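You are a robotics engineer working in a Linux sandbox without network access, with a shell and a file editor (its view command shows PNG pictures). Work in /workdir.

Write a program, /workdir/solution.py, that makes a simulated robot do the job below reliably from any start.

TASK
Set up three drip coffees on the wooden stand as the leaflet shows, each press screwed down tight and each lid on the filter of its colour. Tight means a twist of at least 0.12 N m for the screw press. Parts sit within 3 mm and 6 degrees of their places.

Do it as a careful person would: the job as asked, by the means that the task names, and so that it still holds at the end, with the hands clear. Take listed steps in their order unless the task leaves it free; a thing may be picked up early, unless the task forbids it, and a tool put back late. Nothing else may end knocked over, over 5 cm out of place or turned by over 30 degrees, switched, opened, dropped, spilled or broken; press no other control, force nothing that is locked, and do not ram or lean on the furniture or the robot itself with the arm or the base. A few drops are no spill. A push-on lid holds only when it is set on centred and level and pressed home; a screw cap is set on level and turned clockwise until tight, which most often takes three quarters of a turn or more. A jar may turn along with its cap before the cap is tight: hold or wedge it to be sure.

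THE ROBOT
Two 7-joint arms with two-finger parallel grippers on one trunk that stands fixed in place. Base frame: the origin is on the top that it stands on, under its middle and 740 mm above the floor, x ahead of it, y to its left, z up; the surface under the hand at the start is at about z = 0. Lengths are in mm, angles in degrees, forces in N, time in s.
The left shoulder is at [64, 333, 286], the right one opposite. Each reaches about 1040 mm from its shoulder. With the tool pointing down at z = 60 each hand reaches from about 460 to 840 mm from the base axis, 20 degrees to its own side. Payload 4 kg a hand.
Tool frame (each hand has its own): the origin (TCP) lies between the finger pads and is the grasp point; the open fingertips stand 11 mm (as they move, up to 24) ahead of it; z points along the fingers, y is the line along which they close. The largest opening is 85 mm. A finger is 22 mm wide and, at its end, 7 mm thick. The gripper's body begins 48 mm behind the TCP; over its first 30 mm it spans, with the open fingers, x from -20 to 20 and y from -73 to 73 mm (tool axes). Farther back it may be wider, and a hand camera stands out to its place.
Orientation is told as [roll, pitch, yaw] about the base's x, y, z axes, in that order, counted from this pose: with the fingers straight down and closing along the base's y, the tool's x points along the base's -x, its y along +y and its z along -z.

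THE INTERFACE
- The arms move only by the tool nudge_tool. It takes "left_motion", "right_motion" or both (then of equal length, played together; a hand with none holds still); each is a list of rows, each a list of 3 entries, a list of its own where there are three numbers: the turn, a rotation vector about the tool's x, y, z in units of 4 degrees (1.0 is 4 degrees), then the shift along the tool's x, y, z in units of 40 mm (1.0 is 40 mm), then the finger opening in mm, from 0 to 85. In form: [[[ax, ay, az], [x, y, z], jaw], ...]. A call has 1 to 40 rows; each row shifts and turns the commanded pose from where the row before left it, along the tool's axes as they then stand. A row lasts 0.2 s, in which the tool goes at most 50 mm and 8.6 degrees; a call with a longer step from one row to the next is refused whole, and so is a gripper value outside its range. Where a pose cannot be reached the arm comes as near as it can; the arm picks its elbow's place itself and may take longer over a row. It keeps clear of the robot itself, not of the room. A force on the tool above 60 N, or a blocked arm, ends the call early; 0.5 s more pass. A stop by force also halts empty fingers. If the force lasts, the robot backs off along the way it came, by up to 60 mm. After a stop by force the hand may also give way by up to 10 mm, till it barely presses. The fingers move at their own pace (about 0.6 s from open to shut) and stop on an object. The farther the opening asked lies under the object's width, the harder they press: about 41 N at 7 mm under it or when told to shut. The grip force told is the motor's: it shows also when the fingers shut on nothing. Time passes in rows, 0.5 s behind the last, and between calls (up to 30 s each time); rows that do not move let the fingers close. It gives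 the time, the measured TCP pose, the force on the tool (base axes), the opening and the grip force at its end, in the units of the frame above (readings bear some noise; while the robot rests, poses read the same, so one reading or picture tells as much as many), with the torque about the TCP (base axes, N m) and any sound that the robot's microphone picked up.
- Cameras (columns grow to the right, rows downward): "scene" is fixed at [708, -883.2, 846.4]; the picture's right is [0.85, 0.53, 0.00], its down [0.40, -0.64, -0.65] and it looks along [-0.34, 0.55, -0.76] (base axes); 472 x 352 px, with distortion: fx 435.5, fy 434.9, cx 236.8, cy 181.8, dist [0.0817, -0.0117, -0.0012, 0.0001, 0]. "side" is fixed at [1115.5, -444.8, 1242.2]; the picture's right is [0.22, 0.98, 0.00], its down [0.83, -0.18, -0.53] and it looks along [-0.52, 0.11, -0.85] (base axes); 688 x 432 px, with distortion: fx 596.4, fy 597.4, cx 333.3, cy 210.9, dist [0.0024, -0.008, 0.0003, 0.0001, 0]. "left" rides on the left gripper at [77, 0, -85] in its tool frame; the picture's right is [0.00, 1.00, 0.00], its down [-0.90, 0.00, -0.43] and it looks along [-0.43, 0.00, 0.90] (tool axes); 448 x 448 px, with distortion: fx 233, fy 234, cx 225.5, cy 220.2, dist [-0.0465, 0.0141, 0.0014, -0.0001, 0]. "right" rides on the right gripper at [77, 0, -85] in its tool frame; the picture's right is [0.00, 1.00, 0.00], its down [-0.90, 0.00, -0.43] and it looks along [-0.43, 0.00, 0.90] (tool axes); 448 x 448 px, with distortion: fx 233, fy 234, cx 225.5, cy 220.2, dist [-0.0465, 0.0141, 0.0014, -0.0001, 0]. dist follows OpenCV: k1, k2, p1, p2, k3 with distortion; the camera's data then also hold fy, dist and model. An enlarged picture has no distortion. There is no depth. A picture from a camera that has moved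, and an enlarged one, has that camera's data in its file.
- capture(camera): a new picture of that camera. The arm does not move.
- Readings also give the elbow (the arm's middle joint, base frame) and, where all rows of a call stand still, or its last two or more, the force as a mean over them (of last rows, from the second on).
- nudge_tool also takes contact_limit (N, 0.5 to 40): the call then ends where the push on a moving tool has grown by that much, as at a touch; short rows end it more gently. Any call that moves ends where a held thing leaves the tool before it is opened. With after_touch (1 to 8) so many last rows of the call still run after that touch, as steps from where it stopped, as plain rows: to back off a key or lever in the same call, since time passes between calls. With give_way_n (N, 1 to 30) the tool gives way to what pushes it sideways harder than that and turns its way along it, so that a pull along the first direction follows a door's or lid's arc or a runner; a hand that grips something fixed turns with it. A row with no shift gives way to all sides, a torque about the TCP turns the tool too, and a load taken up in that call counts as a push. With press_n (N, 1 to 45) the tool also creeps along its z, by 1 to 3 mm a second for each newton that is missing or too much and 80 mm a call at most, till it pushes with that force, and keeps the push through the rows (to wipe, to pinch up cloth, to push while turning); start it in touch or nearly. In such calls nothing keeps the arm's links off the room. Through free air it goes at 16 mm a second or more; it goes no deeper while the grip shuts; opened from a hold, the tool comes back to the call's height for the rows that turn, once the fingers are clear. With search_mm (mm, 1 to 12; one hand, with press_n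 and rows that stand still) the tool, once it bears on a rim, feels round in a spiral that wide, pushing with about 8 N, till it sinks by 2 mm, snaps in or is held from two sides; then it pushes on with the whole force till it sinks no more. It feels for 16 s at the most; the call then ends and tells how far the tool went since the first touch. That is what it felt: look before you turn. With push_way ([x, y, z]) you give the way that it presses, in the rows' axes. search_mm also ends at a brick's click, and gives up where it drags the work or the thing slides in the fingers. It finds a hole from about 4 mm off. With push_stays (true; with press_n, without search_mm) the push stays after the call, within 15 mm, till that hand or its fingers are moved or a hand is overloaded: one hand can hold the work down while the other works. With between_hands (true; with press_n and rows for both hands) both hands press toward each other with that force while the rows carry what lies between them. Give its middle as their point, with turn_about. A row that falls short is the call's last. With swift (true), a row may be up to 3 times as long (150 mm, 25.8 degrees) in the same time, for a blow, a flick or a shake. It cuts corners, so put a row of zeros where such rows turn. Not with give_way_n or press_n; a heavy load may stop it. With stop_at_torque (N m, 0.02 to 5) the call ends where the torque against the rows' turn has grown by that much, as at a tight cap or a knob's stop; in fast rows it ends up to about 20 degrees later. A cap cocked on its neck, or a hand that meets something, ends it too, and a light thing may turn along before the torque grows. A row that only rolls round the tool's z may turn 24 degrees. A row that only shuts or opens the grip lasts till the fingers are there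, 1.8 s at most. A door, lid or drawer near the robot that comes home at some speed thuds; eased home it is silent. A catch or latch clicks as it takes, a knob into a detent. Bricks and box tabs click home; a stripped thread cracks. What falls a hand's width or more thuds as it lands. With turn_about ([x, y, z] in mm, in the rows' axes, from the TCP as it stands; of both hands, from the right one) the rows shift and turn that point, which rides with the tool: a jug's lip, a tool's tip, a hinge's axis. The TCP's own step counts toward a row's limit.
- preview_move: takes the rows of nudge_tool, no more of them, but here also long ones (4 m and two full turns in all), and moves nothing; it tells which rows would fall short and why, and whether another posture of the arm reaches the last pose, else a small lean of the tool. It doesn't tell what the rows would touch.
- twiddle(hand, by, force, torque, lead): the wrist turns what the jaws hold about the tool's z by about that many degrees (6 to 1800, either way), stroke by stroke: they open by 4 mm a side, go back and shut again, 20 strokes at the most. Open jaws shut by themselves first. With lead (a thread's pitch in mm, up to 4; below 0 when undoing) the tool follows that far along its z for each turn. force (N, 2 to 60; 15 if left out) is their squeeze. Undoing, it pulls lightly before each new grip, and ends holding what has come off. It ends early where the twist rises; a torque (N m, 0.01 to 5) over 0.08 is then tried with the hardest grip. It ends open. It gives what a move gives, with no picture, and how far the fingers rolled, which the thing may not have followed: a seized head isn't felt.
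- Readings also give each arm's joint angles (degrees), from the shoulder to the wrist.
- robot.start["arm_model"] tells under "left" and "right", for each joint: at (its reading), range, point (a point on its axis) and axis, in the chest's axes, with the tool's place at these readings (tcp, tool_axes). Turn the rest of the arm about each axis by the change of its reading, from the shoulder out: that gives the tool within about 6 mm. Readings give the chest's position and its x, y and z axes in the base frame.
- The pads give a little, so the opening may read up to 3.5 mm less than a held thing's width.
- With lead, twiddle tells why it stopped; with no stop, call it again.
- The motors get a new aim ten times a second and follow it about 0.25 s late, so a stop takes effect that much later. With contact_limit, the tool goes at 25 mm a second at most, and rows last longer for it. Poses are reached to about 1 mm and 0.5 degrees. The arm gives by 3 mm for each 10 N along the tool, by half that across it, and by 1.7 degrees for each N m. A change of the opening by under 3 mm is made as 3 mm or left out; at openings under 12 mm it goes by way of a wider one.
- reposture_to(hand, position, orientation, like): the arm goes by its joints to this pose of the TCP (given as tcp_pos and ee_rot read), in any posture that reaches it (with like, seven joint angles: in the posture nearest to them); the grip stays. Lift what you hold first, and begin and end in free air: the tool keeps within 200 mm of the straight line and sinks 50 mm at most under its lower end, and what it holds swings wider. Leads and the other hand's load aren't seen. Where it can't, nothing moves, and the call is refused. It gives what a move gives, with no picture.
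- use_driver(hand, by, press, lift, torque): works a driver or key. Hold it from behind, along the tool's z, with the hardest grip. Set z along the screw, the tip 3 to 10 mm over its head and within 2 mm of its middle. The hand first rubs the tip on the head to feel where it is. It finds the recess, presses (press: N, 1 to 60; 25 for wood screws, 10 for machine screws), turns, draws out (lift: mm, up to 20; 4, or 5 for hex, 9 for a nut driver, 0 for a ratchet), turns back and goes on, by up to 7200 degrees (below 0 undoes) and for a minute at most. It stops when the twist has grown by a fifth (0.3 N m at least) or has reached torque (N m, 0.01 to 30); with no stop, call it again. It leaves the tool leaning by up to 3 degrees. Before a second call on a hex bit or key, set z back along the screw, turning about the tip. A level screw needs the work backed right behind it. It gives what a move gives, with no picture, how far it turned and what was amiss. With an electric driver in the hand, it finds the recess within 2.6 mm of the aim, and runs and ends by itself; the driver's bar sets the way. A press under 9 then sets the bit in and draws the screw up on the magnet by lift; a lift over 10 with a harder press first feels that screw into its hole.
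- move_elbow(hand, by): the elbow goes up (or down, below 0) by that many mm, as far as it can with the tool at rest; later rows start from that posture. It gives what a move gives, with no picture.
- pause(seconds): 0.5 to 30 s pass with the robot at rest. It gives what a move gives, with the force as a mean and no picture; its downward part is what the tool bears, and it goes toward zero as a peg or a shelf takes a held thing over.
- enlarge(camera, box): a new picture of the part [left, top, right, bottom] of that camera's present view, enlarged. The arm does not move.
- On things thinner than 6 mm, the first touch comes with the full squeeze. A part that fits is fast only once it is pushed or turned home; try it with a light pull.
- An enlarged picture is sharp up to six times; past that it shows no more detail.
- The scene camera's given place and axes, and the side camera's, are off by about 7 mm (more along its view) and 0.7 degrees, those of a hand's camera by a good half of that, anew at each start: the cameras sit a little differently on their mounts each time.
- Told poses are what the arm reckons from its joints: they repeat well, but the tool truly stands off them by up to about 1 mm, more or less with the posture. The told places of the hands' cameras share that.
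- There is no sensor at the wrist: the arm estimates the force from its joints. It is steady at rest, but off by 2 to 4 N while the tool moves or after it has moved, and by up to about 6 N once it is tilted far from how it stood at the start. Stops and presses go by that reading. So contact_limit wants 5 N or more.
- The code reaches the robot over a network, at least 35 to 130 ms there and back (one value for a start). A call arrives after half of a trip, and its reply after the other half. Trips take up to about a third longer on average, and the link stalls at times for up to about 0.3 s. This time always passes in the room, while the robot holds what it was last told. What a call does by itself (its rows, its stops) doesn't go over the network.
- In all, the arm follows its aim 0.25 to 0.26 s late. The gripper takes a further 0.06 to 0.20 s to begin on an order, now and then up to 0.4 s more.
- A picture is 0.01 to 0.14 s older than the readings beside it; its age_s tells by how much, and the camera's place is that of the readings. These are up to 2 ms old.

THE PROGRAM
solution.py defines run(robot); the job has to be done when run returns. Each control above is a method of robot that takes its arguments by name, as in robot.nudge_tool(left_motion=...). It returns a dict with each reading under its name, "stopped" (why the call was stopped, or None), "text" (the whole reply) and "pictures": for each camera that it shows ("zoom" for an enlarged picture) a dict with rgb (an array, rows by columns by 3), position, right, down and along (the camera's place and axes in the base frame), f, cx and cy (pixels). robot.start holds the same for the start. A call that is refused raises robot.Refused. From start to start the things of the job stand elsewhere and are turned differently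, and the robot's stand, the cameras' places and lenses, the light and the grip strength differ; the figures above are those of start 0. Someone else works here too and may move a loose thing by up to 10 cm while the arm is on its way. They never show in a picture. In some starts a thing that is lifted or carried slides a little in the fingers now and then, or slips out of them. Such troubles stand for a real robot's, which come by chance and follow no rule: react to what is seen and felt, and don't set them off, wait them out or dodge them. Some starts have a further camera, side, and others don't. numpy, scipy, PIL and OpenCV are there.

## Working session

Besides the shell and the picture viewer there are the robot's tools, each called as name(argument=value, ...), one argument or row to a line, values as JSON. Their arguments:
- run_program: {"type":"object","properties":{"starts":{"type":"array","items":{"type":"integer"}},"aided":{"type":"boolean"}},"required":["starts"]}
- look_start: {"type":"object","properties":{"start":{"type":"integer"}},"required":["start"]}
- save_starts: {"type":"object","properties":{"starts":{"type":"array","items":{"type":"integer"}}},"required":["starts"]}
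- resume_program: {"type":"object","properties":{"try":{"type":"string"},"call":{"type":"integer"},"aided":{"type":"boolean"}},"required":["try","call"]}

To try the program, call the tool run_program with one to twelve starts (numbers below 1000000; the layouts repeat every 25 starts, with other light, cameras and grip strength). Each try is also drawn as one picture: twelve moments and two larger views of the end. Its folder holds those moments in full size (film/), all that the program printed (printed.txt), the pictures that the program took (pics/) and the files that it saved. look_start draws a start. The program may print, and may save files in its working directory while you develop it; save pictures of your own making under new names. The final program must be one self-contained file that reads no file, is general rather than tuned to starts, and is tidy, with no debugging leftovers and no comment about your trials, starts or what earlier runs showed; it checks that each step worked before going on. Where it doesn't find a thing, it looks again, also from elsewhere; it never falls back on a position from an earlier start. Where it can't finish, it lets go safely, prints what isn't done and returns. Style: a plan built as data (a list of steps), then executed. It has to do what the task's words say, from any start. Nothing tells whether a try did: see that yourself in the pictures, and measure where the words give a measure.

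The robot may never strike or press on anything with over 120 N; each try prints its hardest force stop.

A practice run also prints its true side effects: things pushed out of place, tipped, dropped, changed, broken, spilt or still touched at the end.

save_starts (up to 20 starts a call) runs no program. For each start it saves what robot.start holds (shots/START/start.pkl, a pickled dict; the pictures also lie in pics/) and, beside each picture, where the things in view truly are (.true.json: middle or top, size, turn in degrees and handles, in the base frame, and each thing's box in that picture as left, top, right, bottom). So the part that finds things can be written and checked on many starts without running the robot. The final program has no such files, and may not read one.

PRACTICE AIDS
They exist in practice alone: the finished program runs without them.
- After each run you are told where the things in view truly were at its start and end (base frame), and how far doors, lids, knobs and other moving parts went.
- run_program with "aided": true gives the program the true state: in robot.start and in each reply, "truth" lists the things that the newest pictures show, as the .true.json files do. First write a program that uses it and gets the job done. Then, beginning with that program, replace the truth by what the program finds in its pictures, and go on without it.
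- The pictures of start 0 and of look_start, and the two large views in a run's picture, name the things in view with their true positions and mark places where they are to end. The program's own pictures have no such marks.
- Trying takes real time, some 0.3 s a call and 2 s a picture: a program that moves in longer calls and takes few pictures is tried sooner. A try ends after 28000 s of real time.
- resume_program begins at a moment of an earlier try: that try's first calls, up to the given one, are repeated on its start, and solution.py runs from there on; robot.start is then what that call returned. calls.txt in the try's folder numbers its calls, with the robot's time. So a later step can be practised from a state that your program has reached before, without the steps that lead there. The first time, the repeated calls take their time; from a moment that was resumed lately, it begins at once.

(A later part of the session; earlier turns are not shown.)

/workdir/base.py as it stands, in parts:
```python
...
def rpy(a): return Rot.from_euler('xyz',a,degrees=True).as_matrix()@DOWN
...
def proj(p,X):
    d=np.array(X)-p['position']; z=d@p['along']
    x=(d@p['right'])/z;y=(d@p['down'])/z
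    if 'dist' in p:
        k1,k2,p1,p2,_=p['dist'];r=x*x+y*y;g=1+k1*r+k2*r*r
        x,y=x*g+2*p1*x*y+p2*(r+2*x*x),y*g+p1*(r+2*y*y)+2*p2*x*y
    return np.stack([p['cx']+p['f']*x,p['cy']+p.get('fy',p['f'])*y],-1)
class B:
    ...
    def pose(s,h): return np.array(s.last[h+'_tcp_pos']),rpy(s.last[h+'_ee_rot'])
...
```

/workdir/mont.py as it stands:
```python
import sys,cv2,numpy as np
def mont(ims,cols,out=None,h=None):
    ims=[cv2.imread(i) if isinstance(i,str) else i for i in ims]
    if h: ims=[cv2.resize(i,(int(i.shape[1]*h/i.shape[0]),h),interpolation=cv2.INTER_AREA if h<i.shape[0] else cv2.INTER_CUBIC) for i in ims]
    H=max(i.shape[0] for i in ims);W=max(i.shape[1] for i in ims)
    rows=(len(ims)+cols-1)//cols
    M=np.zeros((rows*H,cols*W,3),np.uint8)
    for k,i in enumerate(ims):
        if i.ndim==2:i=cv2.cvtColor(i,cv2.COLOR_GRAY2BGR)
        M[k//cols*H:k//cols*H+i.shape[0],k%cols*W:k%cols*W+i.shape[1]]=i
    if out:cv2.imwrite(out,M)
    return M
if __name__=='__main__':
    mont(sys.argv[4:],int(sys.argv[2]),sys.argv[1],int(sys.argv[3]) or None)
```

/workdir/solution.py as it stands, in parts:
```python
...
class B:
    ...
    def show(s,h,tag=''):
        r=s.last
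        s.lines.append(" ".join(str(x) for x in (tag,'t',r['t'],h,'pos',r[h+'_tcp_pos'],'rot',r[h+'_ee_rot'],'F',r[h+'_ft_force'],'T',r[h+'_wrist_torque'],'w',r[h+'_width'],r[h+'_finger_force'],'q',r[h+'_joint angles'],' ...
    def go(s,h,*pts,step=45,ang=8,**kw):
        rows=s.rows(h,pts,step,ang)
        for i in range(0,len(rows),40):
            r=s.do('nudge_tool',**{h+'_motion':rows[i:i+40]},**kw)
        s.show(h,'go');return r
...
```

View /workdir/tmp/a.png

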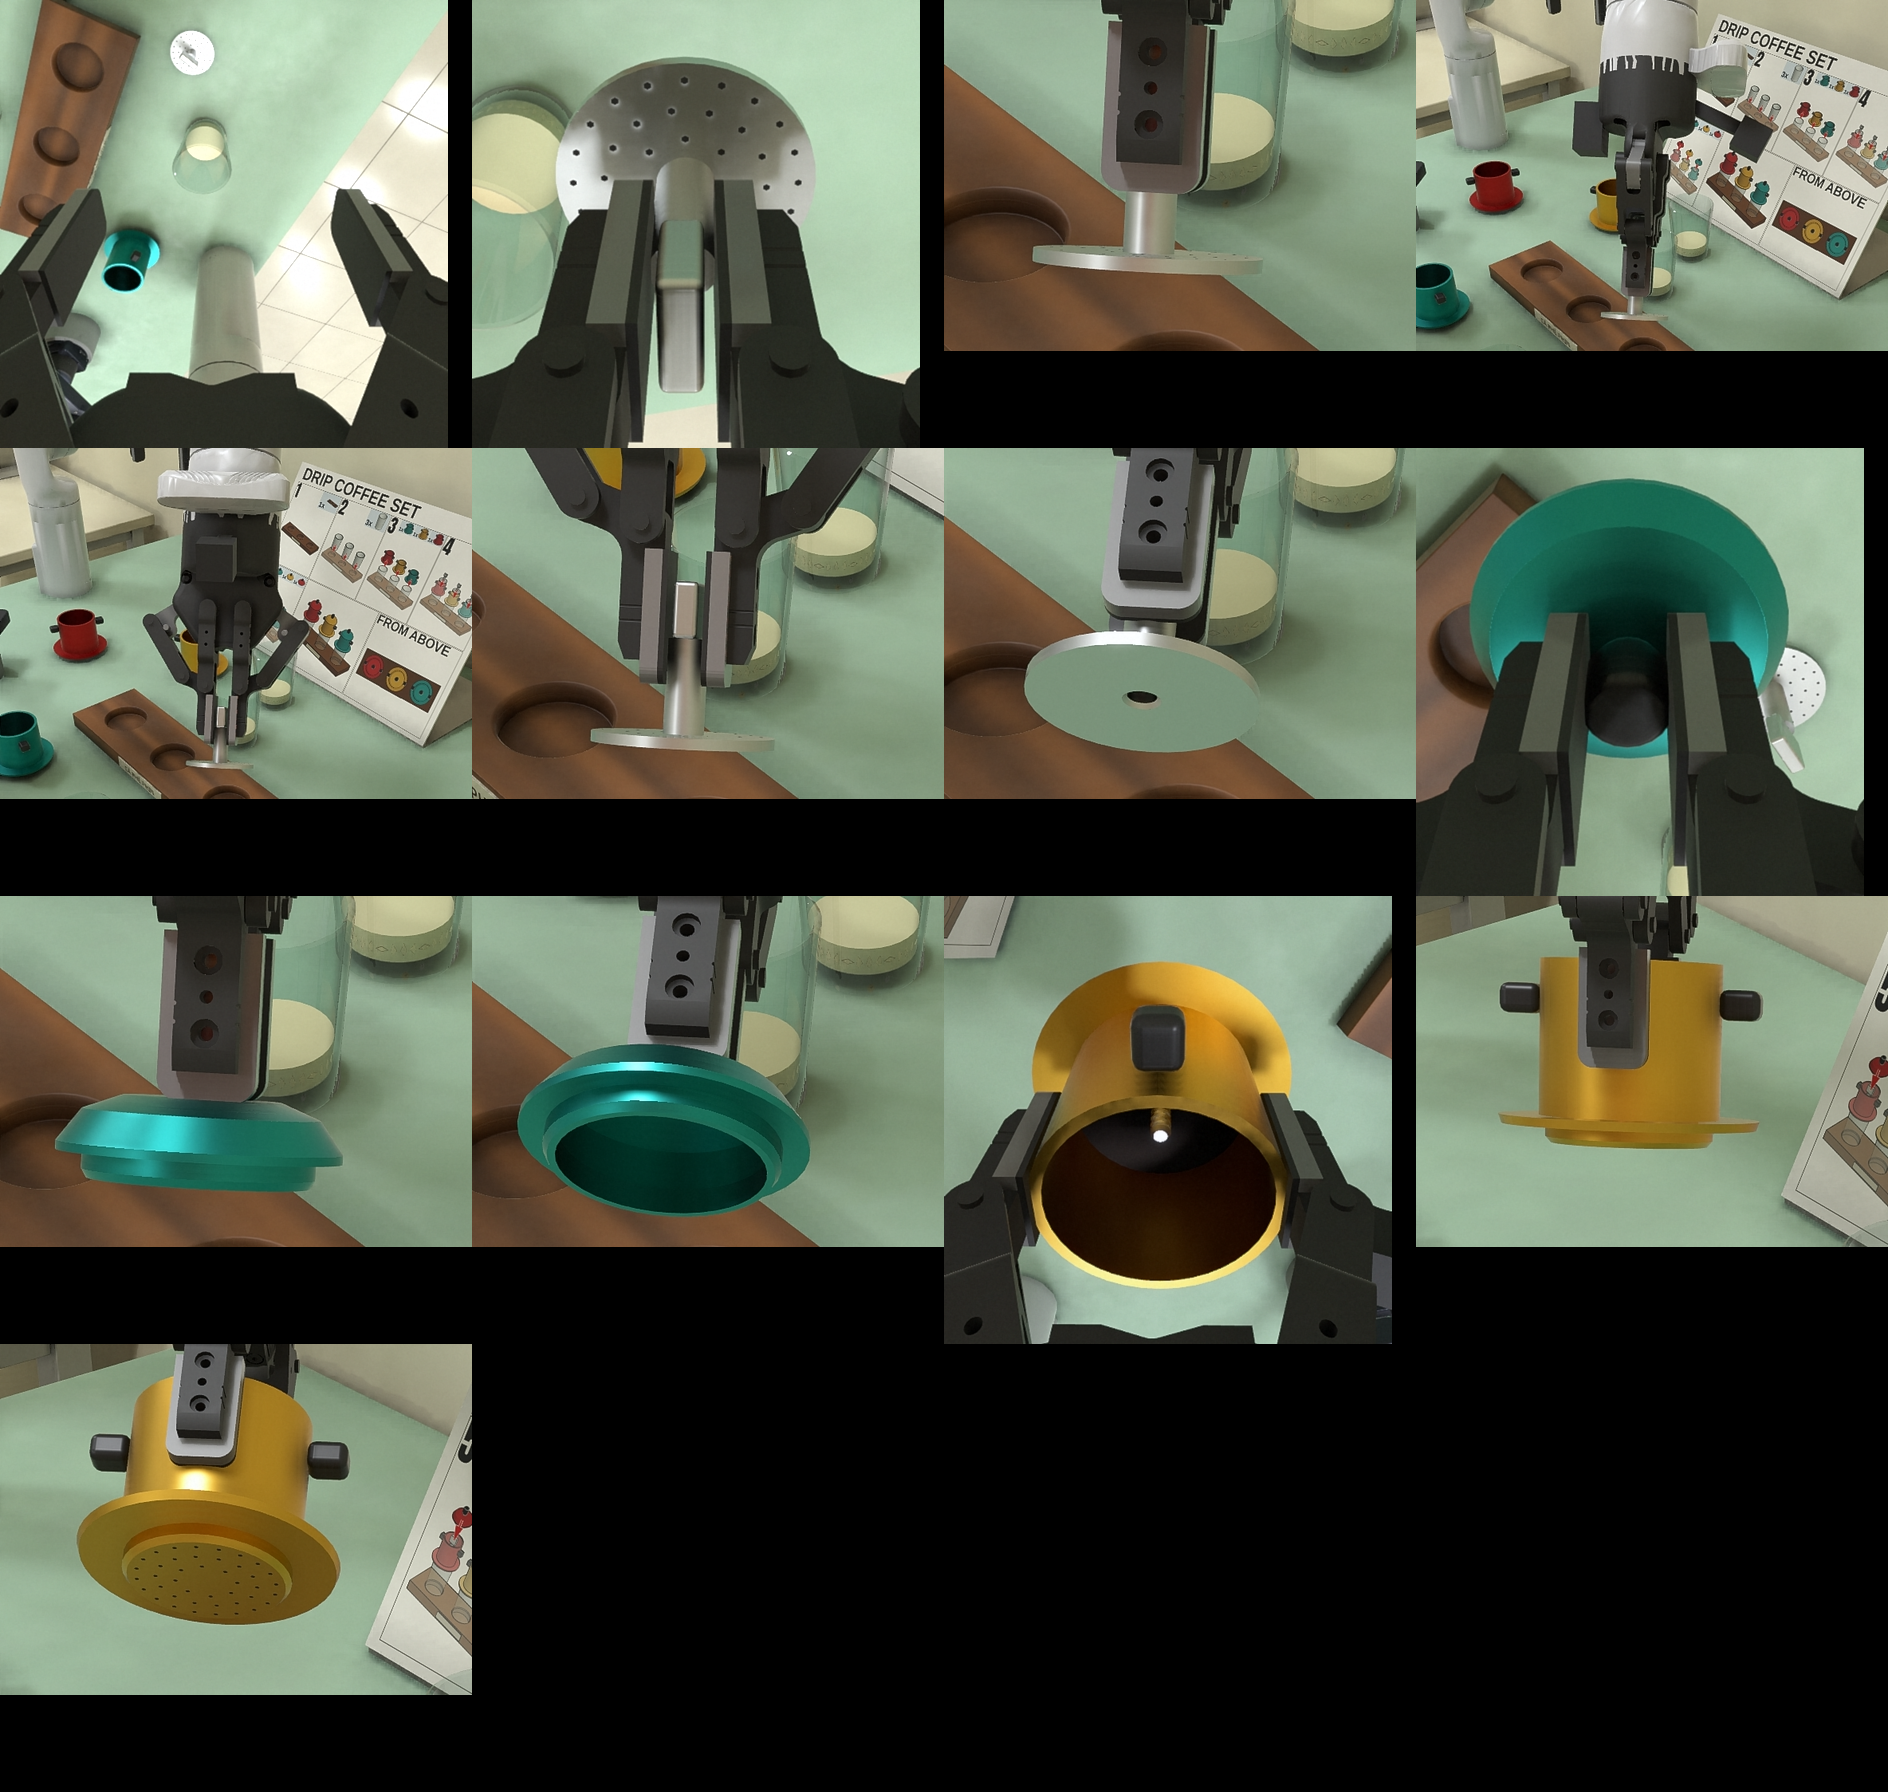

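```bash
cd /workdir; cat > geo.py <<'E'
import pickle,cv2,numpy as np
from base import *
from mont import mont
from scipy.optimize import least_squares
L=pickle.load(open('runs/006_start2/log.pkl','rb'))
XY={'press':[409,-414],'lid':[552,-350],'glass':[439,-130],'slot':[360,-206],'filter':[359,57]}
V=[(l[0],l[1],l[2]) for l in L if l[0] in XY]
def cam(p,d):
    R=np.stack([p['right'],p['down'],p['along']],1);u,_,vt=np.linalg.svd(R);R=u@vt
    q=dict(p);q['position']=p['position']+R@d[:3];R=R@Rot.from_rotvec(np.radians(d[3:])).as_matrix()
    q['right'],q['down'],q['along']=R.T;return q
A=np.linspace(0,2*np.pi,90,endpoint=False)
def circ(xy,r,z,a=A):return np.stack([xy[0]+r*np.cos(a),xy[1]+r*np.sin(a),z+0*a],-1)
for _,_,p in V:p['lab']=cv2.GaussianBlur(cv2.cvtColor(p['rgb'],cv2.COLOR_RGB2LAB).astype(np.float32),(0,0),0.8)
def edges(p,q,xy,r,z,w):
    u=proj(q,circ(xy,r,z));t=proj(q,circ(xy,r,z,A+.01))-u;n=np.stack([t[:,1],-t[:,0]],1);n/=np.linalg.norm(n,axis=1)[:,None]
    s=np.arange(-w,w+.1,.5);P=(u[:,None]+n[:,None]*s[None,:,None]).astype(np.float32)
    I=cv2.remap(p['lab'],P[...,0],P[...,1],cv2.INTER_LINEAR,borderMode=cv2.BORDER_REPLICATE)
    g=np.linalg.norm((I[:,2:]-I[:,:-2])*[1,2,2],axis=2);k=g.argmax(1);ok=(k>0)&(k<g.shape[1]-1)&(g.max(1)>2)
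    k=np.clip(k,1,g.shape[1]-2);i=np.arange(len(k));a,b,c=g[i,k-1],g[i,k],g[i,k+1]
    o=s[k+1]+.5*.5*(a-c)/np.minimum(a-2*b+c,-1e-6)
    return A[ok],(u+n*o[:,None])[ok],n[ok]
def fit(C,D,ws,fix=()):
    names=list(XY)
    def un(x):
        return {'right':x[:6],'left':x[6:12]},{n:x[12+2*i:14+2*i] for i,n in enumerate(names)},x[22:].reshape(-1,2)
    x=np.r_[D['right'],D['left'],np.ravel([XY[n] for n in names]),np.ravel([c[1:] for c in C])].astype(float)
    x0=x.copy()
    for w in ws:
        d,xy,rz=un(x);E=[]
        for n,h,p in V:
            for j,c in enumerate(C):
                if c[0]==n:E.append((n,h,p,j)+edges(p,cam(p,d[h]),xy[n],*rz[j],w))
        def res(x):
            d,xy,rz=un(x);qs={id(p):cam(p,d[h]) for n,h,p in V}
            return np.concatenate([((proj(qs[id(p)],circ(xy[n],*rz[j],a))-u)*nn).sum(1) for n,h,p,j,a,u,nn in E]+[(x-x0)*.05]+[np.full(300,(rz[j,1]-C[j][2])) for j in fix])
        r=least_squares(res,x,loss='cauchy',f_scale=max(w/6,.5),max_nfev=12);x=r.x
    d,xy,rz=un(x);print('med',np.median(abs(r.fun)));print({k:v.round(2) for k,v in d.items()});print({k:v.round(2) for k,v in xy.items()})
    for c,v in zip(C,rz):print(c,v.round(2))
    XY.update(xy);return d
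if __name__=='__main__':
    D=fit([('press',25,3),('lid',32,10),('glass',25,20),('slot',30,22),('filter',44,9),('filter',28,60)],{'right':np.zeros(6),'left':np.zeros(6)},(30,20,12,8,5,3),fix=(3,5))
    pickle.dump((D,XY),open('tmp/geo.pkl','wb'))
    from scipy.ndimage import maximum_filter
    for n in XY:
        rs=np.arange(1.5,48,.2);zs=np.arange(-3,92,.4);S=np.zeros((len(zs),len(rs)))
        for m,h,p in V:
            if m!=n:continue
            q=cam(p,D[h]);gx=cv2.Sobel(p['lab'],-1,1,0)/8;gy=cv2.Sobel(p['lab'],-1,0,1)/8
            G=np.sqrt(np.sqrt((gx**2+gy**2).sum(2)))
            for i,z in enumerate(zs):
                P=np.stack([XY[n][0]+rs[:,None]*np.cos(A),XY[n][1]+rs[:,None]*np.sin(A),z+0*rs[:,None]*A],-1);u=proj(q,P).astype(np.float32)
                S[i]+=cv2.remap(G,u[...,0],u[...,1],cv2.INTER_LINEAR).mean(1)
        S-=cv2.GaussianBlur(S,(0,0),6)
        pk=np.argwhere((S==maximum_filter(S,5)));pk=sorted(pk,key=lambda k:-S[tuple(k)])[:9]
        print(n,[(round(float(rs[j]),1),round(float(zs[i]),1),round(float(S[i,j]),1)) for i,j in pk])
E
time python3 geo.py
```

```text
med 0.38418322545434486
{'right': array([ 8.87, -0.06,  2.49,  0.25, -2.16,  4.24]), 'left': array([ 9.17,  1.37, -6.84,  0.15, -2.28,  4.24])}
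{'press': array([ 408.37, -414.75]), 'lid': array([ 551.72, -350.91]), 'glass': array([ 439.18, -130.86]), 'slot': array([ 360.48, -205.74]), 'filter': array([358.46,  57.5 ])}
('press', 25, 3) [25.94  2.87]
('lid', 32, 10) [32.42  7.55]
('glass', 25, 20) [27.66 16.64]
('slot', 30, 22) [30.03 22.  ]
('filter', 44, 9) [44.47  8.14]
('filter', 28, 60) [27.57 60.  ]
press [(25.9, 3.0, 15.8), (22.1, 3.0, 4.9), (16.5, 2.6, 4.4), (15.9, 3.4, 4.4), (5.7, 2.6, 4.4), (10.3, 2.6, 3.8), (9.7, 3.4, 3.7), (3.5, 45.0, 3.3), (5.7, 29.4, 3.3)]
lid [(7.9, 32.2, 12.9), (26.9, 15.0, 11.2), (32.3, 7.8, 10.0), (7.9, 23.0, 4.4), (1.9, 44.6, 3.2), (1.5, 49.4, 1.9), (1.5, 21.8, 1.8), (1.5, 63.4, 1.8), (25.5, 9.0, 1.7)]
glass [(24.7, 23.4, 11.0), (32.9, 84.6, 6.9), (27.7, 16.6, 6.8), (29.9, 84.6, 6.1), (26.5, 9.4, 4.5), (30.5, 87.0, 3.7), (27.1, 0.2, 2.5), (23.9, -3.0, 2.5), (29.3, 12.6, 2.5)]
slot [(30.1, 21.8, 6.1), (27.9, 11.0, 3.8), (1.5, 72.6, 1.9), (1.7, 70.6, 1.8), (3.3, 67.8, 1.6), (29.1, 16.2, 1.6), (4.3, 66.2, 1.4), (26.1, 29.4, 1.3), (28.3, 17.8, 1.2)]
filter [(27.5, 60.2, 29.7), (2.1, 34.6, 23.4), (30.7, 60.2, 13.0), (3.1, 21.0, 9.8), (44.5, 8.2, 9.5), (3.3, 31.4, 7.4), (28.5, 63.8, 6.5), (29.7, 56.2, 4.8), (1.5, 16.2, 4.5)]
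real	0m12.939s
user	0m17.424s
sys	0m0.328s
```

```bash
cd /workdir
cat > tmp/ov.py <<'E'
import sys;sys.path.insert(0,'.')
import pickle,json,glob
from base import *
from mont import mont
ims=[]
def line(im,p,a,b,c=(0,0,255),k=1):
    u=proj(p,np.linspace(a,b,12))*k;cv2.polylines(im,[u.astype(np.int32)],False,c,1)
for s,c in ((6,'side'),(11,'side'),(4,'side'),(10,'side'),(9,'scene'),(8,'side')):
    p=pickle.load(open(f'shots/{s}/start.pkl','rb'))['pictures'][c];im=p['rgb'][...,::-1].copy()
    for z in range(0,1100,100): line(im,p,[-30,0,z],[30,0,z],(0,255,255))
    line(im,p,[0,0,0],[0,0,1000]);line(im,p,[-100,0,0],[-100,0,1000],(255,0,0))
    t=[t for t in json.load(open(f'shots/{s}/pics/000_{c}.true.json'))['things'] if t['name']=='leaflet'][0]
    R=Rot.from_euler('z',t['yaw'],degrees=True).as_matrix();C=np.array(t['centre'][:2]+[0])
    P=[C+R@v for v in ([-210,-96,0],[210,-96,0],[210,39,265],[-210,39,265])]
    for i in range(4):line(im,p,P[i],P[i-1],(255,0,255))
    line(im,p,C+R@[-600,96,0],C+R@[600,96,0],(255,0,255))
    ims.append(im)
L=pickle.load(open('runs/006_start2/log.pkl','rb'))
H=[l for l in L if l[0]=='hand'][:2]
for l,yaw in zip(H,(180,90)):
    p=l[2];k=1.3;im=cv2.resize(p['rgb'][...,::-1].copy(),None,fx=k,fy=k);R=Rot.from_euler('x',-36,degrees=True).as_matrix()@rpy([0,0,yaw]);t=np.array([470,-500,300.])
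    for z in range(-200,41,20):
        e=np.eye(3)[0 if yaw==180 else 1]
        for x in range(-100,101,20):
            u=proj(p,t+R@(e*x+[0,0,z]))*k;cv2.circle(im,tuple(int(v) for v in u),1 if x and z%100 else 2,(0,255,255) if x and z%100 else (0,0,255),-1)
    ims.append(im)
mont(ims,3,'tmp/a.png')
E
python3 tmp/ov.py
```

```text
(no output)
```

View /workdir/tmp/a.png

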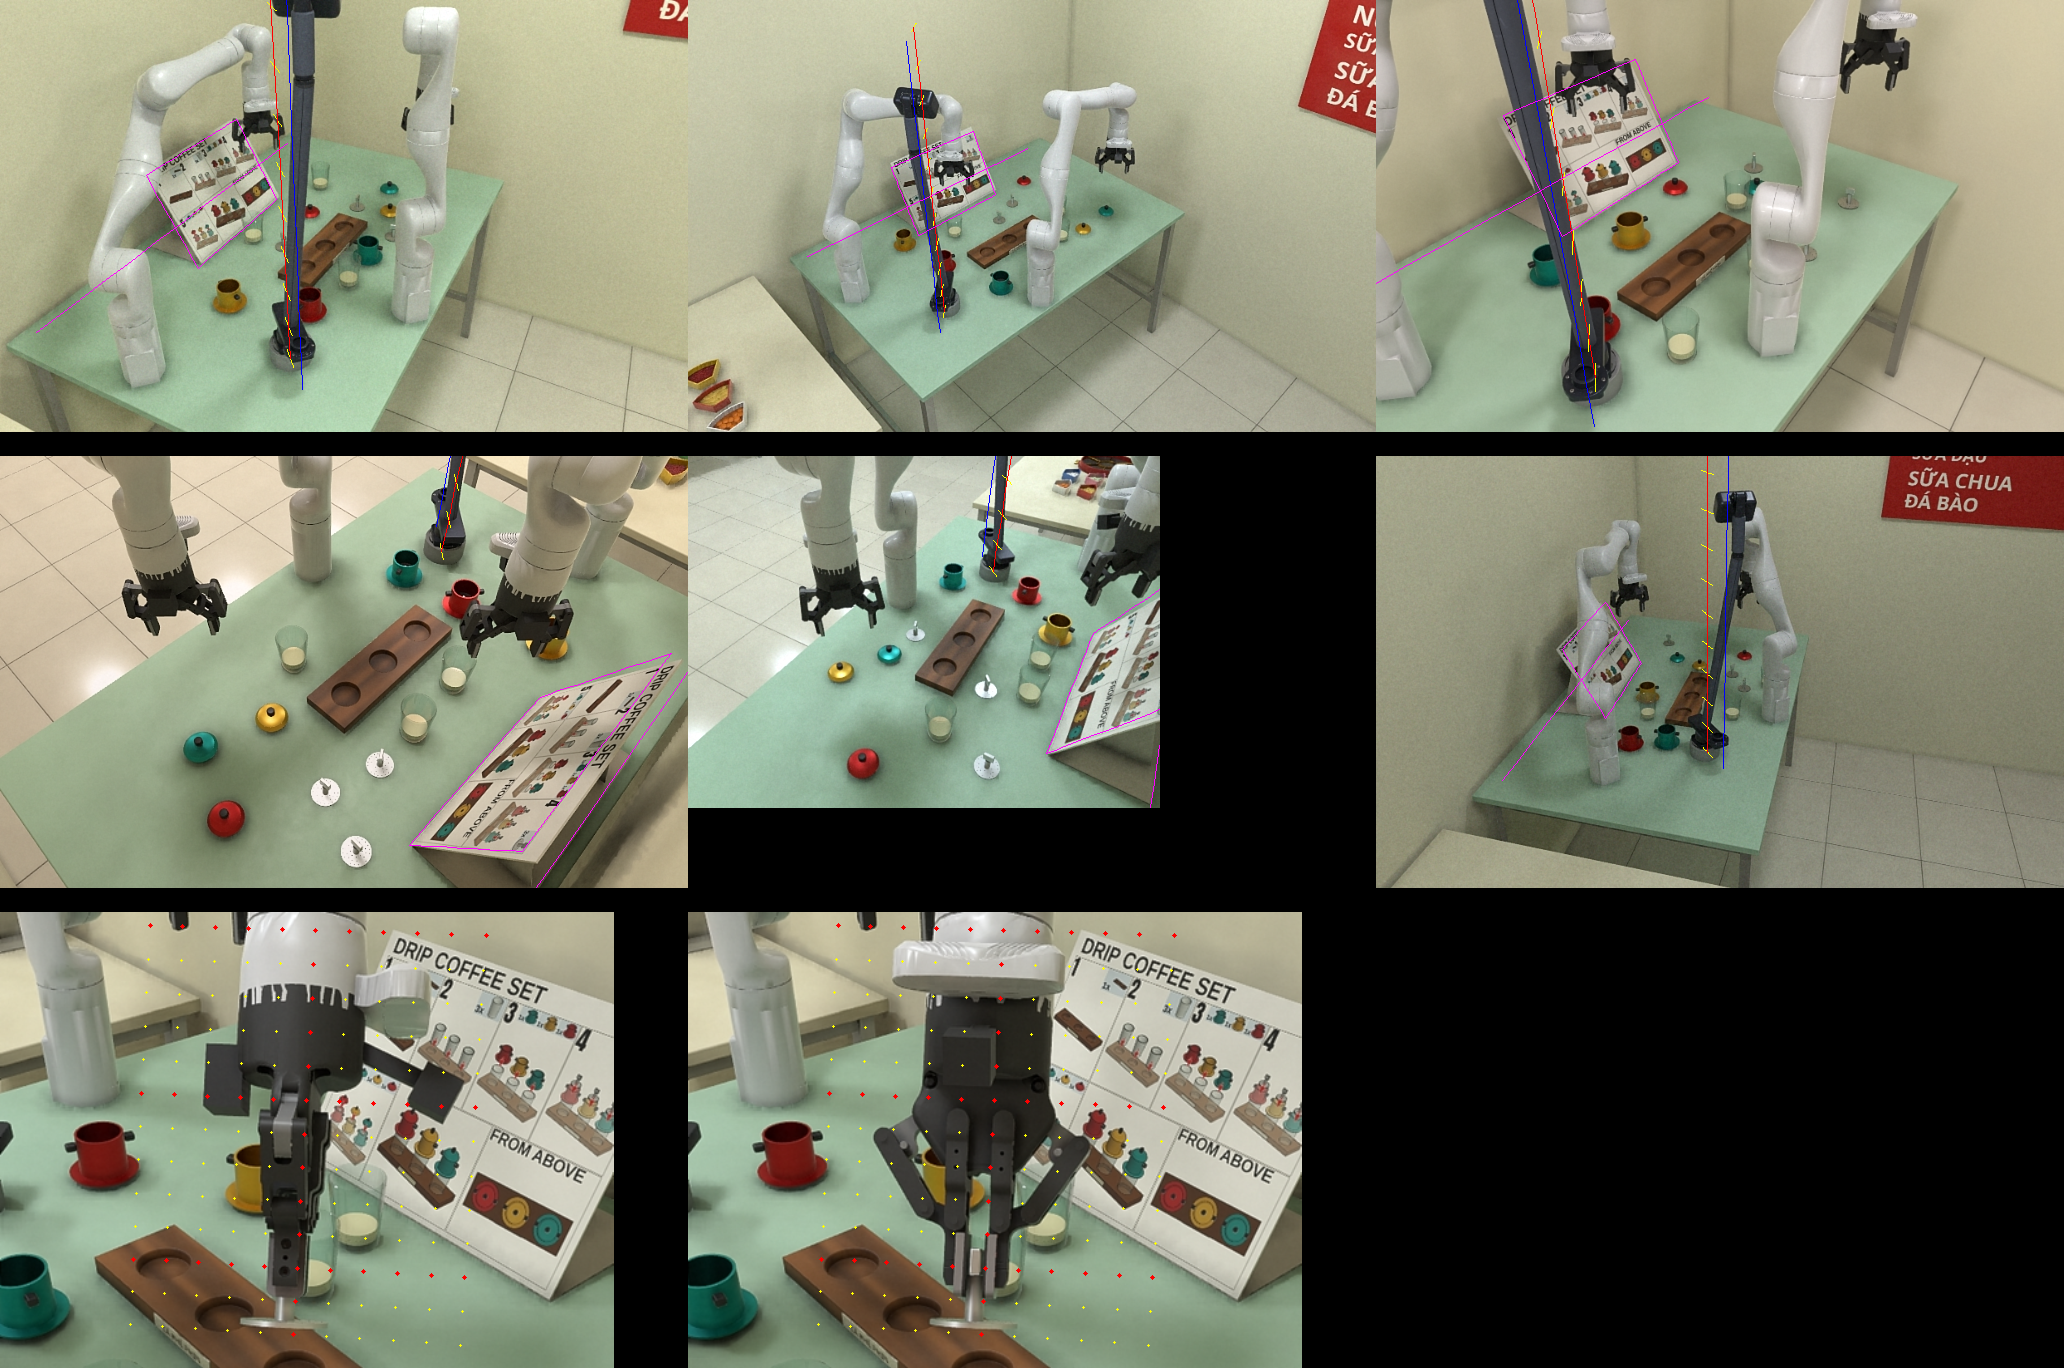

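```bash
cd /workdir; mkdir -p src; cat > src/p1_head.py <<'E'
"""Sets up three drip coffees on the wooden stand, in the order of the leaflet.

The hand cameras find the parts by their round edges. Every part is looked at
before it is gripped, in the fingers, and again once it sits in its place.
Lengths are in mm, angles in degrees, poses are 4 x 4 matrices in the base frame.
"""
import itertools
from dataclasses import dataclass

import cv2
import numpy as np
from scipy.ndimage import maximum_filter
from scipy.optimize import least_squares
from scipy.spatial.transform import Rotation


class Trouble(Exception):
    """A step did not work as planned."""


# ------------------------------------------------------------------ poses

UP = np.array([0.0, 0.0, 1.0])
FINGERS_DOWN = np.diag([-1.0, 1.0, -1.0, 1.0])
inv = np.linalg.inv
norm = np.linalg.norm


def frame(place=(0, 0, 0), yaw=0.0, pitch=0.0, roll=0.0):
    pose = np.eye(4)
    pose[:3, :3] = Rotation.from_euler("xyz", [roll, pitch, yaw], degrees=True).as_matrix()
    pose[:3, 3] = place
    return pose


def small_move(six):
    """The pose given by a shift and a rotation vector."""
    pose = np.eye(4)
    pose[:3, :3] = Rotation.from_rotvec(six[3:], degrees=True).as_matrix()
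    pose[:3, 3] = six[:3]
    return pose


def shifted(pose, by):
    pose = pose.copy()
    pose[:3, 3] += by
    return pose


def apply(pose, points):
    return np.asarray(points, float) @ pose[:3, :3].T + pose[:3, 3]


def unit(vectors):
    return vectors / np.maximum(norm(vectors, axis=-1, keepdims=True), 1e-9)


def wrap(angle, period=360.0):
    return (angle + period / 2) % period - period / 2


def heading(vector):
    return np.degrees(np.arctan2(vector[1], vector[0]))


def yaw_of(pose):
    return heading(pose[:3, 0])


def tilt_of(pose):
    return np.degrees(np.arccos(min(1.0, pose[2, 2])))


def apart(a, b):
    """The level distance between two poses."""
    return norm(a[:2, 3] - b[:2, 3])


def turn_between(a, b):
    return Rotation.from_matrix(a[:3, :3].T @ b[:3, :3]).as_rotvec(degrees=True)


E
cat > src/p3_arm.py <<'E'
# ------------------------------------------------------------------ the arms

UPPER_ARM, FOREARM, WRIST = 421.0, 314.4, 309.5
SPAN = (265.0, 718.0)       # shoulder to wrist, short of the elbow's limits
BEND = (14.0, 112.0)        # between forearm and tool
TWIST = 152.0               # of the last joint, either way
OPEN = 85.0
STILL = [[0, 0, 0], [0, 0, 0]]


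def tip_ahead(opening):
    """How far the fingertips stand ahead of the TCP."""
    return np.interp(opening, [0, 20, 40, 60, 75, 85], [24.5, 24.0, 22.5, 19.0, 15.0, 11.0])


def chain(a, b, radius):
    """Balls (x, y, z, radius) along a line."""
    count = int(norm(np.subtract(b, a)) / radius) + 2
    return np.c_[np.linspace(a, b, count), np.full(count, radius)]


def moved_balls(pose, balls):
    return np.c_[apply(pose, balls[:, :3]), balls[:, 3]]


def hand_balls(opening):
    """Balls that fill the fingers, the gripper, its cameras and the wrist (tool frame)."""
    half, tip = opening / 2, tip_ahead(opening)
    finger = [(-7, half + 4, tip - 4, 4), (7, half + 4, tip - 4, 4), (0, half + 7, tip - 14, 8),
              (0, half + 7, tip - 26, 10), (0, half + 12, tip - 42, 14), (0, half / 2 + 32, -40, 16),
              (0, half / 5 + 48, -72, 18), (0, 20, -62, 20), (58, 28, -155, 24)]
    body = [(0, 0, -100, 42), (-46, 0, -108, 24), (80, 0, -100, 22)]
    return np.vstack([finger, np.multiply(finger, [1, -1, 1, 1]), body,
                      chain([0, 0, -145], [0, 0, -WRIST], 48)])


MAST = np.vstack([[(0, 0, 25, 56), (-5, 0, 100, 50), (-110, 0, 900, 100)],
                  chain([0, 0, 130], [-150, 0, 800], 28)])


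class Arm:
    """One arm: its readings, what it can reach, and its moves."""

    def __init__(self, robot, name, readings):
        self.robot, self.name, self.readings = robot, name, readings
        model = robot.start["arm_model"][name]
        self.shoulder = np.array([*model["point"][0][:2], readings["chest position"][2]])
        self.twist_sign = -np.sign(np.dot(model["axis"][6], np.array(model["tool_axes"])[:, 2]))
        self.jaw = OPEN

    def reading(self, what):
        return np.array(self.readings[f"{self.name}_{what}"], float)

    @property
    def pose(self):
        return frame(self.reading("tcp_pos"), *self.reading("ee_rot")[::-1]) @ FINGERS_DOWN

    def polar(self, pose):
        """Bearing and radius of the wrist, height of the TCP, twist, pitch and roll of a pose."""
        wrist = pose[:3, 3] - WRIST * pose[:3, 2] - self.shoulder
        roll, pitch, yaw = Rotation.from_matrix((pose @ FINGERS_DOWN)[:3, :3]).as_euler("xyz", degrees=True)
        bearing = heading(wrist)
        return np.array([bearing, norm(wrist[:2]), pose[2, 3], wrap(yaw - bearing - 180), pitch, roll])

    def from_polar(self, bearing, radius, height, twist=0.0, pitch=0.0, roll=0.0):
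        """The pose with these values, drawn in or pushed out as far as the arm needs."""
        pose = frame((0, 0, height), bearing + twist + 180, pitch, roll) @ FINGERS_DOWN
        rise = height - WRIST * pose[2, 2] - self.shoulder[2]
        radius = np.clip(radius, *np.sqrt(np.maximum(np.square(SPAN) - rise ** 2, 1.0)) + [0.01, -0.01])
        way = np.array([np.cos(np.radians(bearing)), np.sin(np.radians(bearing))])
        pose[:2, 3] = self.shoulder[:2] + radius * way + WRIST * pose[:2, 2]
        return pose

    def posture(self, pose):
        """Elbow, wrist and strain with the elbow up; a strain over 1 is out of reach."""
        wrist = pose[:3, 3] - WRIST * pose[:3, 2]
        span, way = norm(wrist - self.shoulder), unit(wrist - self.shoulder)
        along = np.clip((UPPER_ARM ** 2 - FOREARM ** 2 + span ** 2) / (2 * span), -UPPER_ARM, UPPER_ARM)
        elbow = self.shoulder + along * way + np.sqrt(UPPER_ARM ** 2 - along ** 2) * unit(UP - way * way[2])
        forearm = pose[:3, :3].T @ unit(wrist - elbow)
        bend = np.degrees(np.arccos(np.clip(forearm[2], -1, 1)))
        strain = max(abs(2 * span - sum(SPAN)) / np.ptp(SPAN), abs(2 * bend - sum(BEND)) / np.ptp(BEND),
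                     abs(heading(forearm)) / TWIST, abs(heading(way)) / 150)
        return elbow, wrist, strain

    def links(self, elbow, wrist):
        return np.vstack([chain(self.shoulder + 60 * UP, elbow, 52), chain(elbow, wrist, 50)])

    def balls(self):
        """The whole arm as it stands."""
        pose = self.pose
        return np.vstack([self.column(), self.links(self.reading("elbow"), self.posture(pose)[1]),
                          moved_balls(pose, hand_balls(self.jaw))])

    def column(self):
        return chain(self.shoulder * [1, 1, 0], self.shoulder, 50)

    def sweep(self, goal, height, pull=0.0):
        """Poses that rise to a height, swing round the shoulder and sink to the goal."""
        first, last = self.polar(self.pose), self.polar(goal)
        felt = self.twist_sign * self.reading("joint angles")[6]
        first[3] = felt + wrap(first[3] - felt)
        corners = [first, first.copy(), (first + last) / 2, last.copy(), last]
        for corner in corners[1:4]:
            corner[2] = height
        corners[2][1] -= pull
        path = []
        for a, b in zip(corners, corners[1:]):
            arc = np.radians(b[0] - a[0]) * max(a[1], b[1])
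            count = int(max(norm([arc, *(b - a)[1:3]]) / 30, norm((b - a)[3:]) / 7)) + 1
            if norm(b - a) > 1:
                path += [self.from_polar(*values) for values in np.linspace(a, b, count + 1)[1:]]
        return path[:-1] + [goal]

    def rows(self, path, step=45.0, turn=8.0):
        rows, here = [], self.pose
        for goal in path:
            shift, swing = goal[:3, 3] - here[:3, 3], turn_between(here, goal)
            count = int(max(norm(shift) / step, norm(swing) / turn)) + 1
            axes, each = here[:3, :3], Rotation.from_rotvec(swing / count, degrees=True).as_matrix()
            for _ in range(count):
                rows.append([list(swing / count / 4), list(axes.T @ shift / count / 40), self.jaw])
                axes = axes @ each
            here = goal
        return rows

    def call(self, control, **arguments):
        reply = getattr(self.robot, control)(**arguments)
        self.readings.update(reply)
        return reply

    def play(self, rows, **options):
        """Runs rows; returns why they stopped early, or None."""
        for at in range(0, len(rows), 40):
            stopped = self.call("nudge_tool", **{f"{self.name}_motion": rows[at:at + 40]}, **options)["stopped"]
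            if stopped:
                return stopped
        return None

    def can_follow(self, path):
        rows = self.rows(path[:-1:len(path) // 39 + 1] + path[-1:], step=1e4, turn=1e4)
        return "fall short" not in self.robot.preview_move(**{f"{self.name}_motion": rows})["text"]

    def move(self, *path, step=45.0):
        """Moves through free air."""
        stopped = self.play(self.rows(path, step) + [STILL + [self.jaw]])
        if stopped:
            raise Trouble(f"the {self.name} arm was stopped: {stopped}")

    def settle(self, goal, within=0.35):
        """Moves to a near pose and takes out what is left of the error."""
        for _ in range(3):
            self.move(goal, step=20.0)
            if norm(self.pose[:3, 3] - goal[:3, 3]) < within and norm(turn_between(self.pose, goal)) < 0.4:
                return
        if norm(self.pose[:3, 3] - goal[:3, 3]) > 2.5:
            raise Trouble(f"the {self.name} arm does not reach its aim")

    def feel(self, goal, limit, step=5.0):
        """Moves gently till the goal or a touch; says whether it touched."""
        return bool(self.play(self.rows([goal], step), contact_limit=limit))

    def set_jaw(self, opening):
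        self.jaw = float(opening)
        self.play([STILL + [self.jaw]])
        return float(self.reading("width"))


E
cat > src/dev_rec.py <<'E'


# ---- dev recorder
import pickle as _pk
class _Rec:
    def __init__(s,robot):
        s._r=robot;s.start=robot.start;s.Refused=robot.Refused;s.log=[('start',{},robot.start)];s.f=open('lines.txt','w');s.n=0
    def note(s,*a): print(*a,file=s.f,flush=True)
    def __getattr__(s,name):
        def f(**kw):
            r=getattr(s._r,name)(**kw);s.n+=1
            s.log.append((name,kw,{k:v for k,v in r.items() if k!='truth' or name in('capture','enlarge')}))
            h='left' if 'left_motion' in kw or kw.get('hand')=='left' else 'right'
            opt={k:(np.round(v,1).tolist() if k=='box' else v) for k,v in kw.items() if 'motion' not in k}
            if h+'_tcp_pos' in r:
                ex={k:v for k,v in r.items() if not k.startswith(('left','right','chest')) and k not in('t','text','pictures','truth','arm_model') and v is not None}
                s.note(s.n,name[:7],h[0],len(kw.get(h+'_motion',[])),opt or '','t',r['t'],r[h+'_tcp_pos'],r[h+'_ee_rot'],'F',r[h+'_ft_force'],'T',r[h+'_wrist_torque'],'w',r[h+'_width'],r[h+'_finger_force'],'q',[round(v) for v in r[h+'_joint angles']],ex or '')
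            else: s.note(s.n,name,opt,r['text'][:200] if name=='preview_move' else '')
            return r
        return f
    def save(s):
        for _,_,r in s.log:
            for p in r.get('pictures',{}).values():
                if isinstance(p['rgb'],np.ndarray):p['rgb']=cv2.imencode('.png',p['rgb'])[1].tobytes()
        _pk.dump(s.log,open('log.pkl','wb'))
E
cat > exp.py <<'E'
def run(robot):
    robot=_Rec(robot)
    try:
        rd=dict(robot.start);A={h:Arm(robot,h,rd) for h in('left','right')}
        def go(h,*pol):
            a=A[h];g=a.from_polar(*pol);p=a.sweep(g,max(340,g[2,3]));ok=a.can_follow(p);a.move(*p)
            robot.note('  err',ok,(a.pose[:3,3]-g[:3,3]).round(1),a.polar(a.pose).round(),round(a.posture(g)[2],2))
            robot.capture(camera=h)
        go('right',-35,300,360,0,15)
        go('left',-45,300,360,0,15)
        robot.capture(camera='scene')
        go('left',-62,470,340,0,10)
        go('left',-28,470,340,0,10)
        go('left',-45,300,360,0,15)
        go('right',30,380,340,0,10)
        go('right',15,560,340,0,18)
        go('right',-15,540,340,0,18)
        go('right',-35,300,360,0,15)
    finally: robot.save()
E
cat src/p1_head.py src/p3_arm.py src/dev_rec.py exp.py > solution.py
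```

```text
(no output)
```

run_program(
  starts=[5,4,8,9],
)

```text
start 5: the program ran to its end; ended at 39 s after 29 calls; force stops 0; side effects: none; picture: runs/007_start5/film.png
truly, at the start (base frame, mm): coffee stand middle [428.0, -214.0, 11.0], turned 53.0 degrees; milk glass middle [262.0, 21.0, 43.0], turned 165.0 degrees; red drip filter middle [125.0, -7.0, 30.0], turned -79.0 degrees; red filter lid middle [639.0, -222.0, 17.0], turned 111.0 degrees; milk glass middle [376.0, 16.0, 43.0], turned 27.0 degrees; gold drip filter middle [80.0, 181.0, 30.0], turned -125.0 degrees; gold filter lid middle [722.0, -92.0, 17.0], turned 48.0 degrees; milk glass middle [627.0, 145.0, 43.0], turned 87.0 degrees; teal drip filter middle [169.0, -181.0, 30.0], turned 25.0 degrees; teal filter lid middle [621.0, 20.0, 17.0], turned -63.0 degrees; screw press middle [781.0, 21.0, 23.0], turned -12.0 degrees; screw press middle [487.0, 82.0, 23.0], turned 135.0 degrees; screw press middle [749.0, 197.0, 23.0], turned 22.0 degrees; leaflet middle [395.0, 311.0, 133.0], turned 0.0 degrees
truly, at the end (base frame, mm): coffee stand middle [428.0, -214.0, 11.0], turned 53.0 degrees; milk glass middle [262.0, 21.0, 43.0], turned 165.0 degrees; red drip filter middle [125.0, -7.0, 30.0], turned -79.0 degrees; red filter lid middle [639.0, -222.0, 17.0], turned 111.0 degrees; milk glass middle [376.0, 16.0, 43.0], turned 27.0 degrees; gold drip filter middle [80.0, 181.0, 30.0], turned -125.0 degrees; gold filter lid middle [722.0, -92.0, 17.0], turned 48.0 degrees; milk glass middle [627.0, 145.0, 43.0], turned 87.0 degrees; teal drip filter middle [169.0, -181.0, 30.0], turned 25.0 degrees; teal filter lid middle [621.0, 20.0, 17.0], turned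 -63.0 degrees; screw press middle [781.0, 21.0, 23.0], turned -12.0 degrees; screw press middle [487.0, 82.0, 23.0], turned 135.0 degrees; screw press middle [749.0, 197.0, 23.0], turned 22.0 degrees; leaflet middle [395.0, 311.0, 133.0], turned 0.0 degrees

start 4: the program ran to its end; ended at 32 s after 28 calls; force stops 0; side effects: none; picture: runs/007_start4/film.png
truly, at the start (base frame, mm): coffee stand middle [289.0, -206.0, 11.0], turned -45.0 degrees; milk glass middle [45.0, -159.0, 43.0], turned 86.0 degrees; red drip filter middle [126.0, -5.0, 30.0], turned 46.0 degrees; red filter lid middle [593.0, -199.0, 17.0], turned -91.0 degrees; milk glass middle [494.0, -342.0, 43.0], turned -12.0 degrees; gold drip filter middle [395.0, -80.0, 30.0], turned -66.0 degrees; gold filter lid middle [491.0, -481.0, 17.0], turned -126.0 degrees; milk glass middle [243.0, -347.0, 43.0], turned 41.0 degrees; teal drip filter middle [300.0, 93.0, 30.0], turned -61.0 degrees; teal filter lid middle [562.0, -406.0, 17.0], turned -45.0 degrees; screw press middle [468.0, -621.0, 23.0], turned -127.0 degrees; screw press middle [290.0, -461.0, 23.0], turned -50.0 degrees; screw press middle [669.0, -421.0, 23.0], turned 171.0 degrees; leaflet middle [636.0, 0.0, 133.0], turned -45.0 degrees
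truly, at the end (base frame, mm): coffee stand middle [289.0, -206.0, 11.0], turned -45.0 degrees; milk glass middle [45.0, -159.0, 43.0], turned 86.0 degrees; red drip filter middle [126.0, -5.0, 30.0], turned 46.0 degrees; red filter lid middle [593.0, -199.0, 17.0], turned -91.0 degrees; milk glass middle [494.0, -342.0, 43.0], turned -12.0 degrees; gold drip filter middle [395.0, -80.0, 30.0], turned -66.0 degrees; gold filter lid middle [491.0, -481.0, 17.0], turned -126.0 degrees; milk glass middle [243.0, -347.0, 43.0], turned 41.0 degrees; teal drip filter middle [300.0, 93.0, 30.0], turned -61.0 degrees; teal filter lid middle [562.0, -406.0, 17.0], turned -45.0 degrees; screw press middle [468.0, -621.0, 23.0], turned -127.0 degrees; screw press middle [290.0, -461.0, 23.0], turned -50.0 degrees; screw press middle [669.0, -421.0, 23.0], turned 171.0 degrees; leaflet middle [636.0, 0.0, 133.0], turned -45.0 degrees

start 8: the program ran to its end; ended at 34 s after 28 calls; force stops 0; side effects: none; picture: runs/007_start8/film.png
truly, at the start (base frame, mm): coffee stand middle [302.0, -123.0, 11.0], turned -45.0 degrees; milk glass middle [285.0, 71.0, 43.0], turned -42.0 degrees; red drip filter middle [161.0, 196.0, 30.0], turned 33.0 degrees; red filter lid middle [485.0, -486.0, 17.0], turned -130.0 degrees; milk glass middle [130.0, -193.0, 43.0], turned -37.0 degrees; gold drip filter middle [395.0, 19.0, 30.0], turned -108.0 degrees; gold filter lid middle [509.0, -277.0, 17.0], turned -130.0 degrees; milk glass middle [241.0, -433.0, 43.0], turned -126.0 degrees; teal drip filter middle [106.0, 86.0, 30.0], turned -132.0 degrees; teal filter lid middle [613.0, -227.0, 17.0], turned -165.0 degrees; screw press middle [271.0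, -340.0, 23.0], turned -49.0 degrees; screw press middle [386.0, -360.0, 23.0], turned -74.0 degrees; screw press middle [765.0, -266.0, 23.0], turned -139.0 degrees; leaflet middle [577.0, 141.0, 133.0], turned -43.0 degrees
truly, at the end (base frame, mm): coffee stand middle [302.0, -123.0, 11.0], turned -45.0 degrees; milk glass middle [285.0, 71.0, 43.0], turned -42.0 degrees; red drip filter middle [161.0, 196.0, 30.0], turned 33.0 degrees; red filter lid middle [485.0, -486.0, 17.0], turned -130.0 degrees; milk glass middle [130.0, -193.0, 43.0], turned -37.0 degrees; gold drip filter middle [395.0, 19.0, 30.0], turned -108.0 degrees; gold filter lid middle [509.0, -277.0, 17.0], turned -130.0 degrees; milk glass middle [241.0, -433.0, 43.0], turned -126.0 degrees; teal drip filter middle [106.0, 86.0, 30.0], turned -132.0 degrees; teal filter lid middle [613.0, -227.0, 17.0], turned -165.0 degrees; screw press middle [271.0, -340.0, 23.0], turned -49.0 degrees; screw press middle [386.0, -360.0, 23.0], turned -74.0 degrees; screw press middle [765.0, -266.0, 23.0], turned -139.0 degrees; leaflet middle [577.0, 141.0, 133.0], turned -43.0 degrees

start 9: the program ran to its end; ended at 34 s after 28 calls; force stops 0; side effects: none; picture: runs/007_start9/film.png
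truly, at the start (base frame, mm): coffee stand middle [297.0, -211.0, 11.0], turned -44.0 degrees; milk glass middle [506.0, -121.0, 43.0], turned -121.0 degrees; red drip filter middle [149.0, 47.0, 30.0], turned -47.0 degrees; red filter lid middle [579.0, -524.0, 17.0], turned 10.0 degrees; milk glass middle [415.0, -46.0, 43.0], turned -47.0 degrees; gold drip filter middle [330.0, 44.0, 30.0], turned 36.0 degrees; gold filter lid middle [319.0, -543.0, 17.0], turned -37.0 degrees; milk glass middle [546.0, -352.0, 43.0], turned 91.0 degrees; teal drip filter middle [19.0, -152.0, 30.0], turned -60.0 degrees; teal filter lid middle [289.0, -414.0, 17.0], turned -53.0 degrees; screw press middle [228.0, -328.0, 23.0], turned -24.0 degrees; screw press middle [648.0, -282.0, 23.0], turned 45.0 degrees; screw press middle [461.0, -210.0, 23.0], turned -4.0 degrees; leaflet middle [573.0, 65.0, 133.0], turned -45.0 degrees
truly, at the end (base frame, mm): coffee stand middle [297.0, -211.0, 11.0], turned -44.0 degrees; milk glass middle [506.0, -121.0, 43.0], turned -121.0 degrees; red drip filter middle [149.0, 47.0, 30.0], turned -47.0 degrees; red filter lid middle [579.0, -524.0, 17.0], turned 10.0 degrees; milk glass middle [415.0, -46.0, 43.0], turned -47.0 degrees; gold drip filter middle [330.0, 44.0, 30.0], turned 36.0 degrees; gold filter lid middle [319.0, -543.0, 17.0], turned -37.0 degrees; milk glass middle [546.0, -352.0, 43.0], turned 91.0 degrees; teal drip filter middle [19.0, -152.0, 30.0], turned -60.0 degrees; teal filter lid middle [289.0, -414.0, 17.0], turned -53.0 degrees; screw press middle [228.0, -328.0, 23.0], turned -24.0 degrees; screw press middle [648.0, -282.0, 23.0], turned 45.0 degrees; screw press middle [461.0, -210.0, 23.0],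 turned -4.0 degrees; leaflet middle [573.0, 65.0, 133.0], turned -45.0 degrees
```

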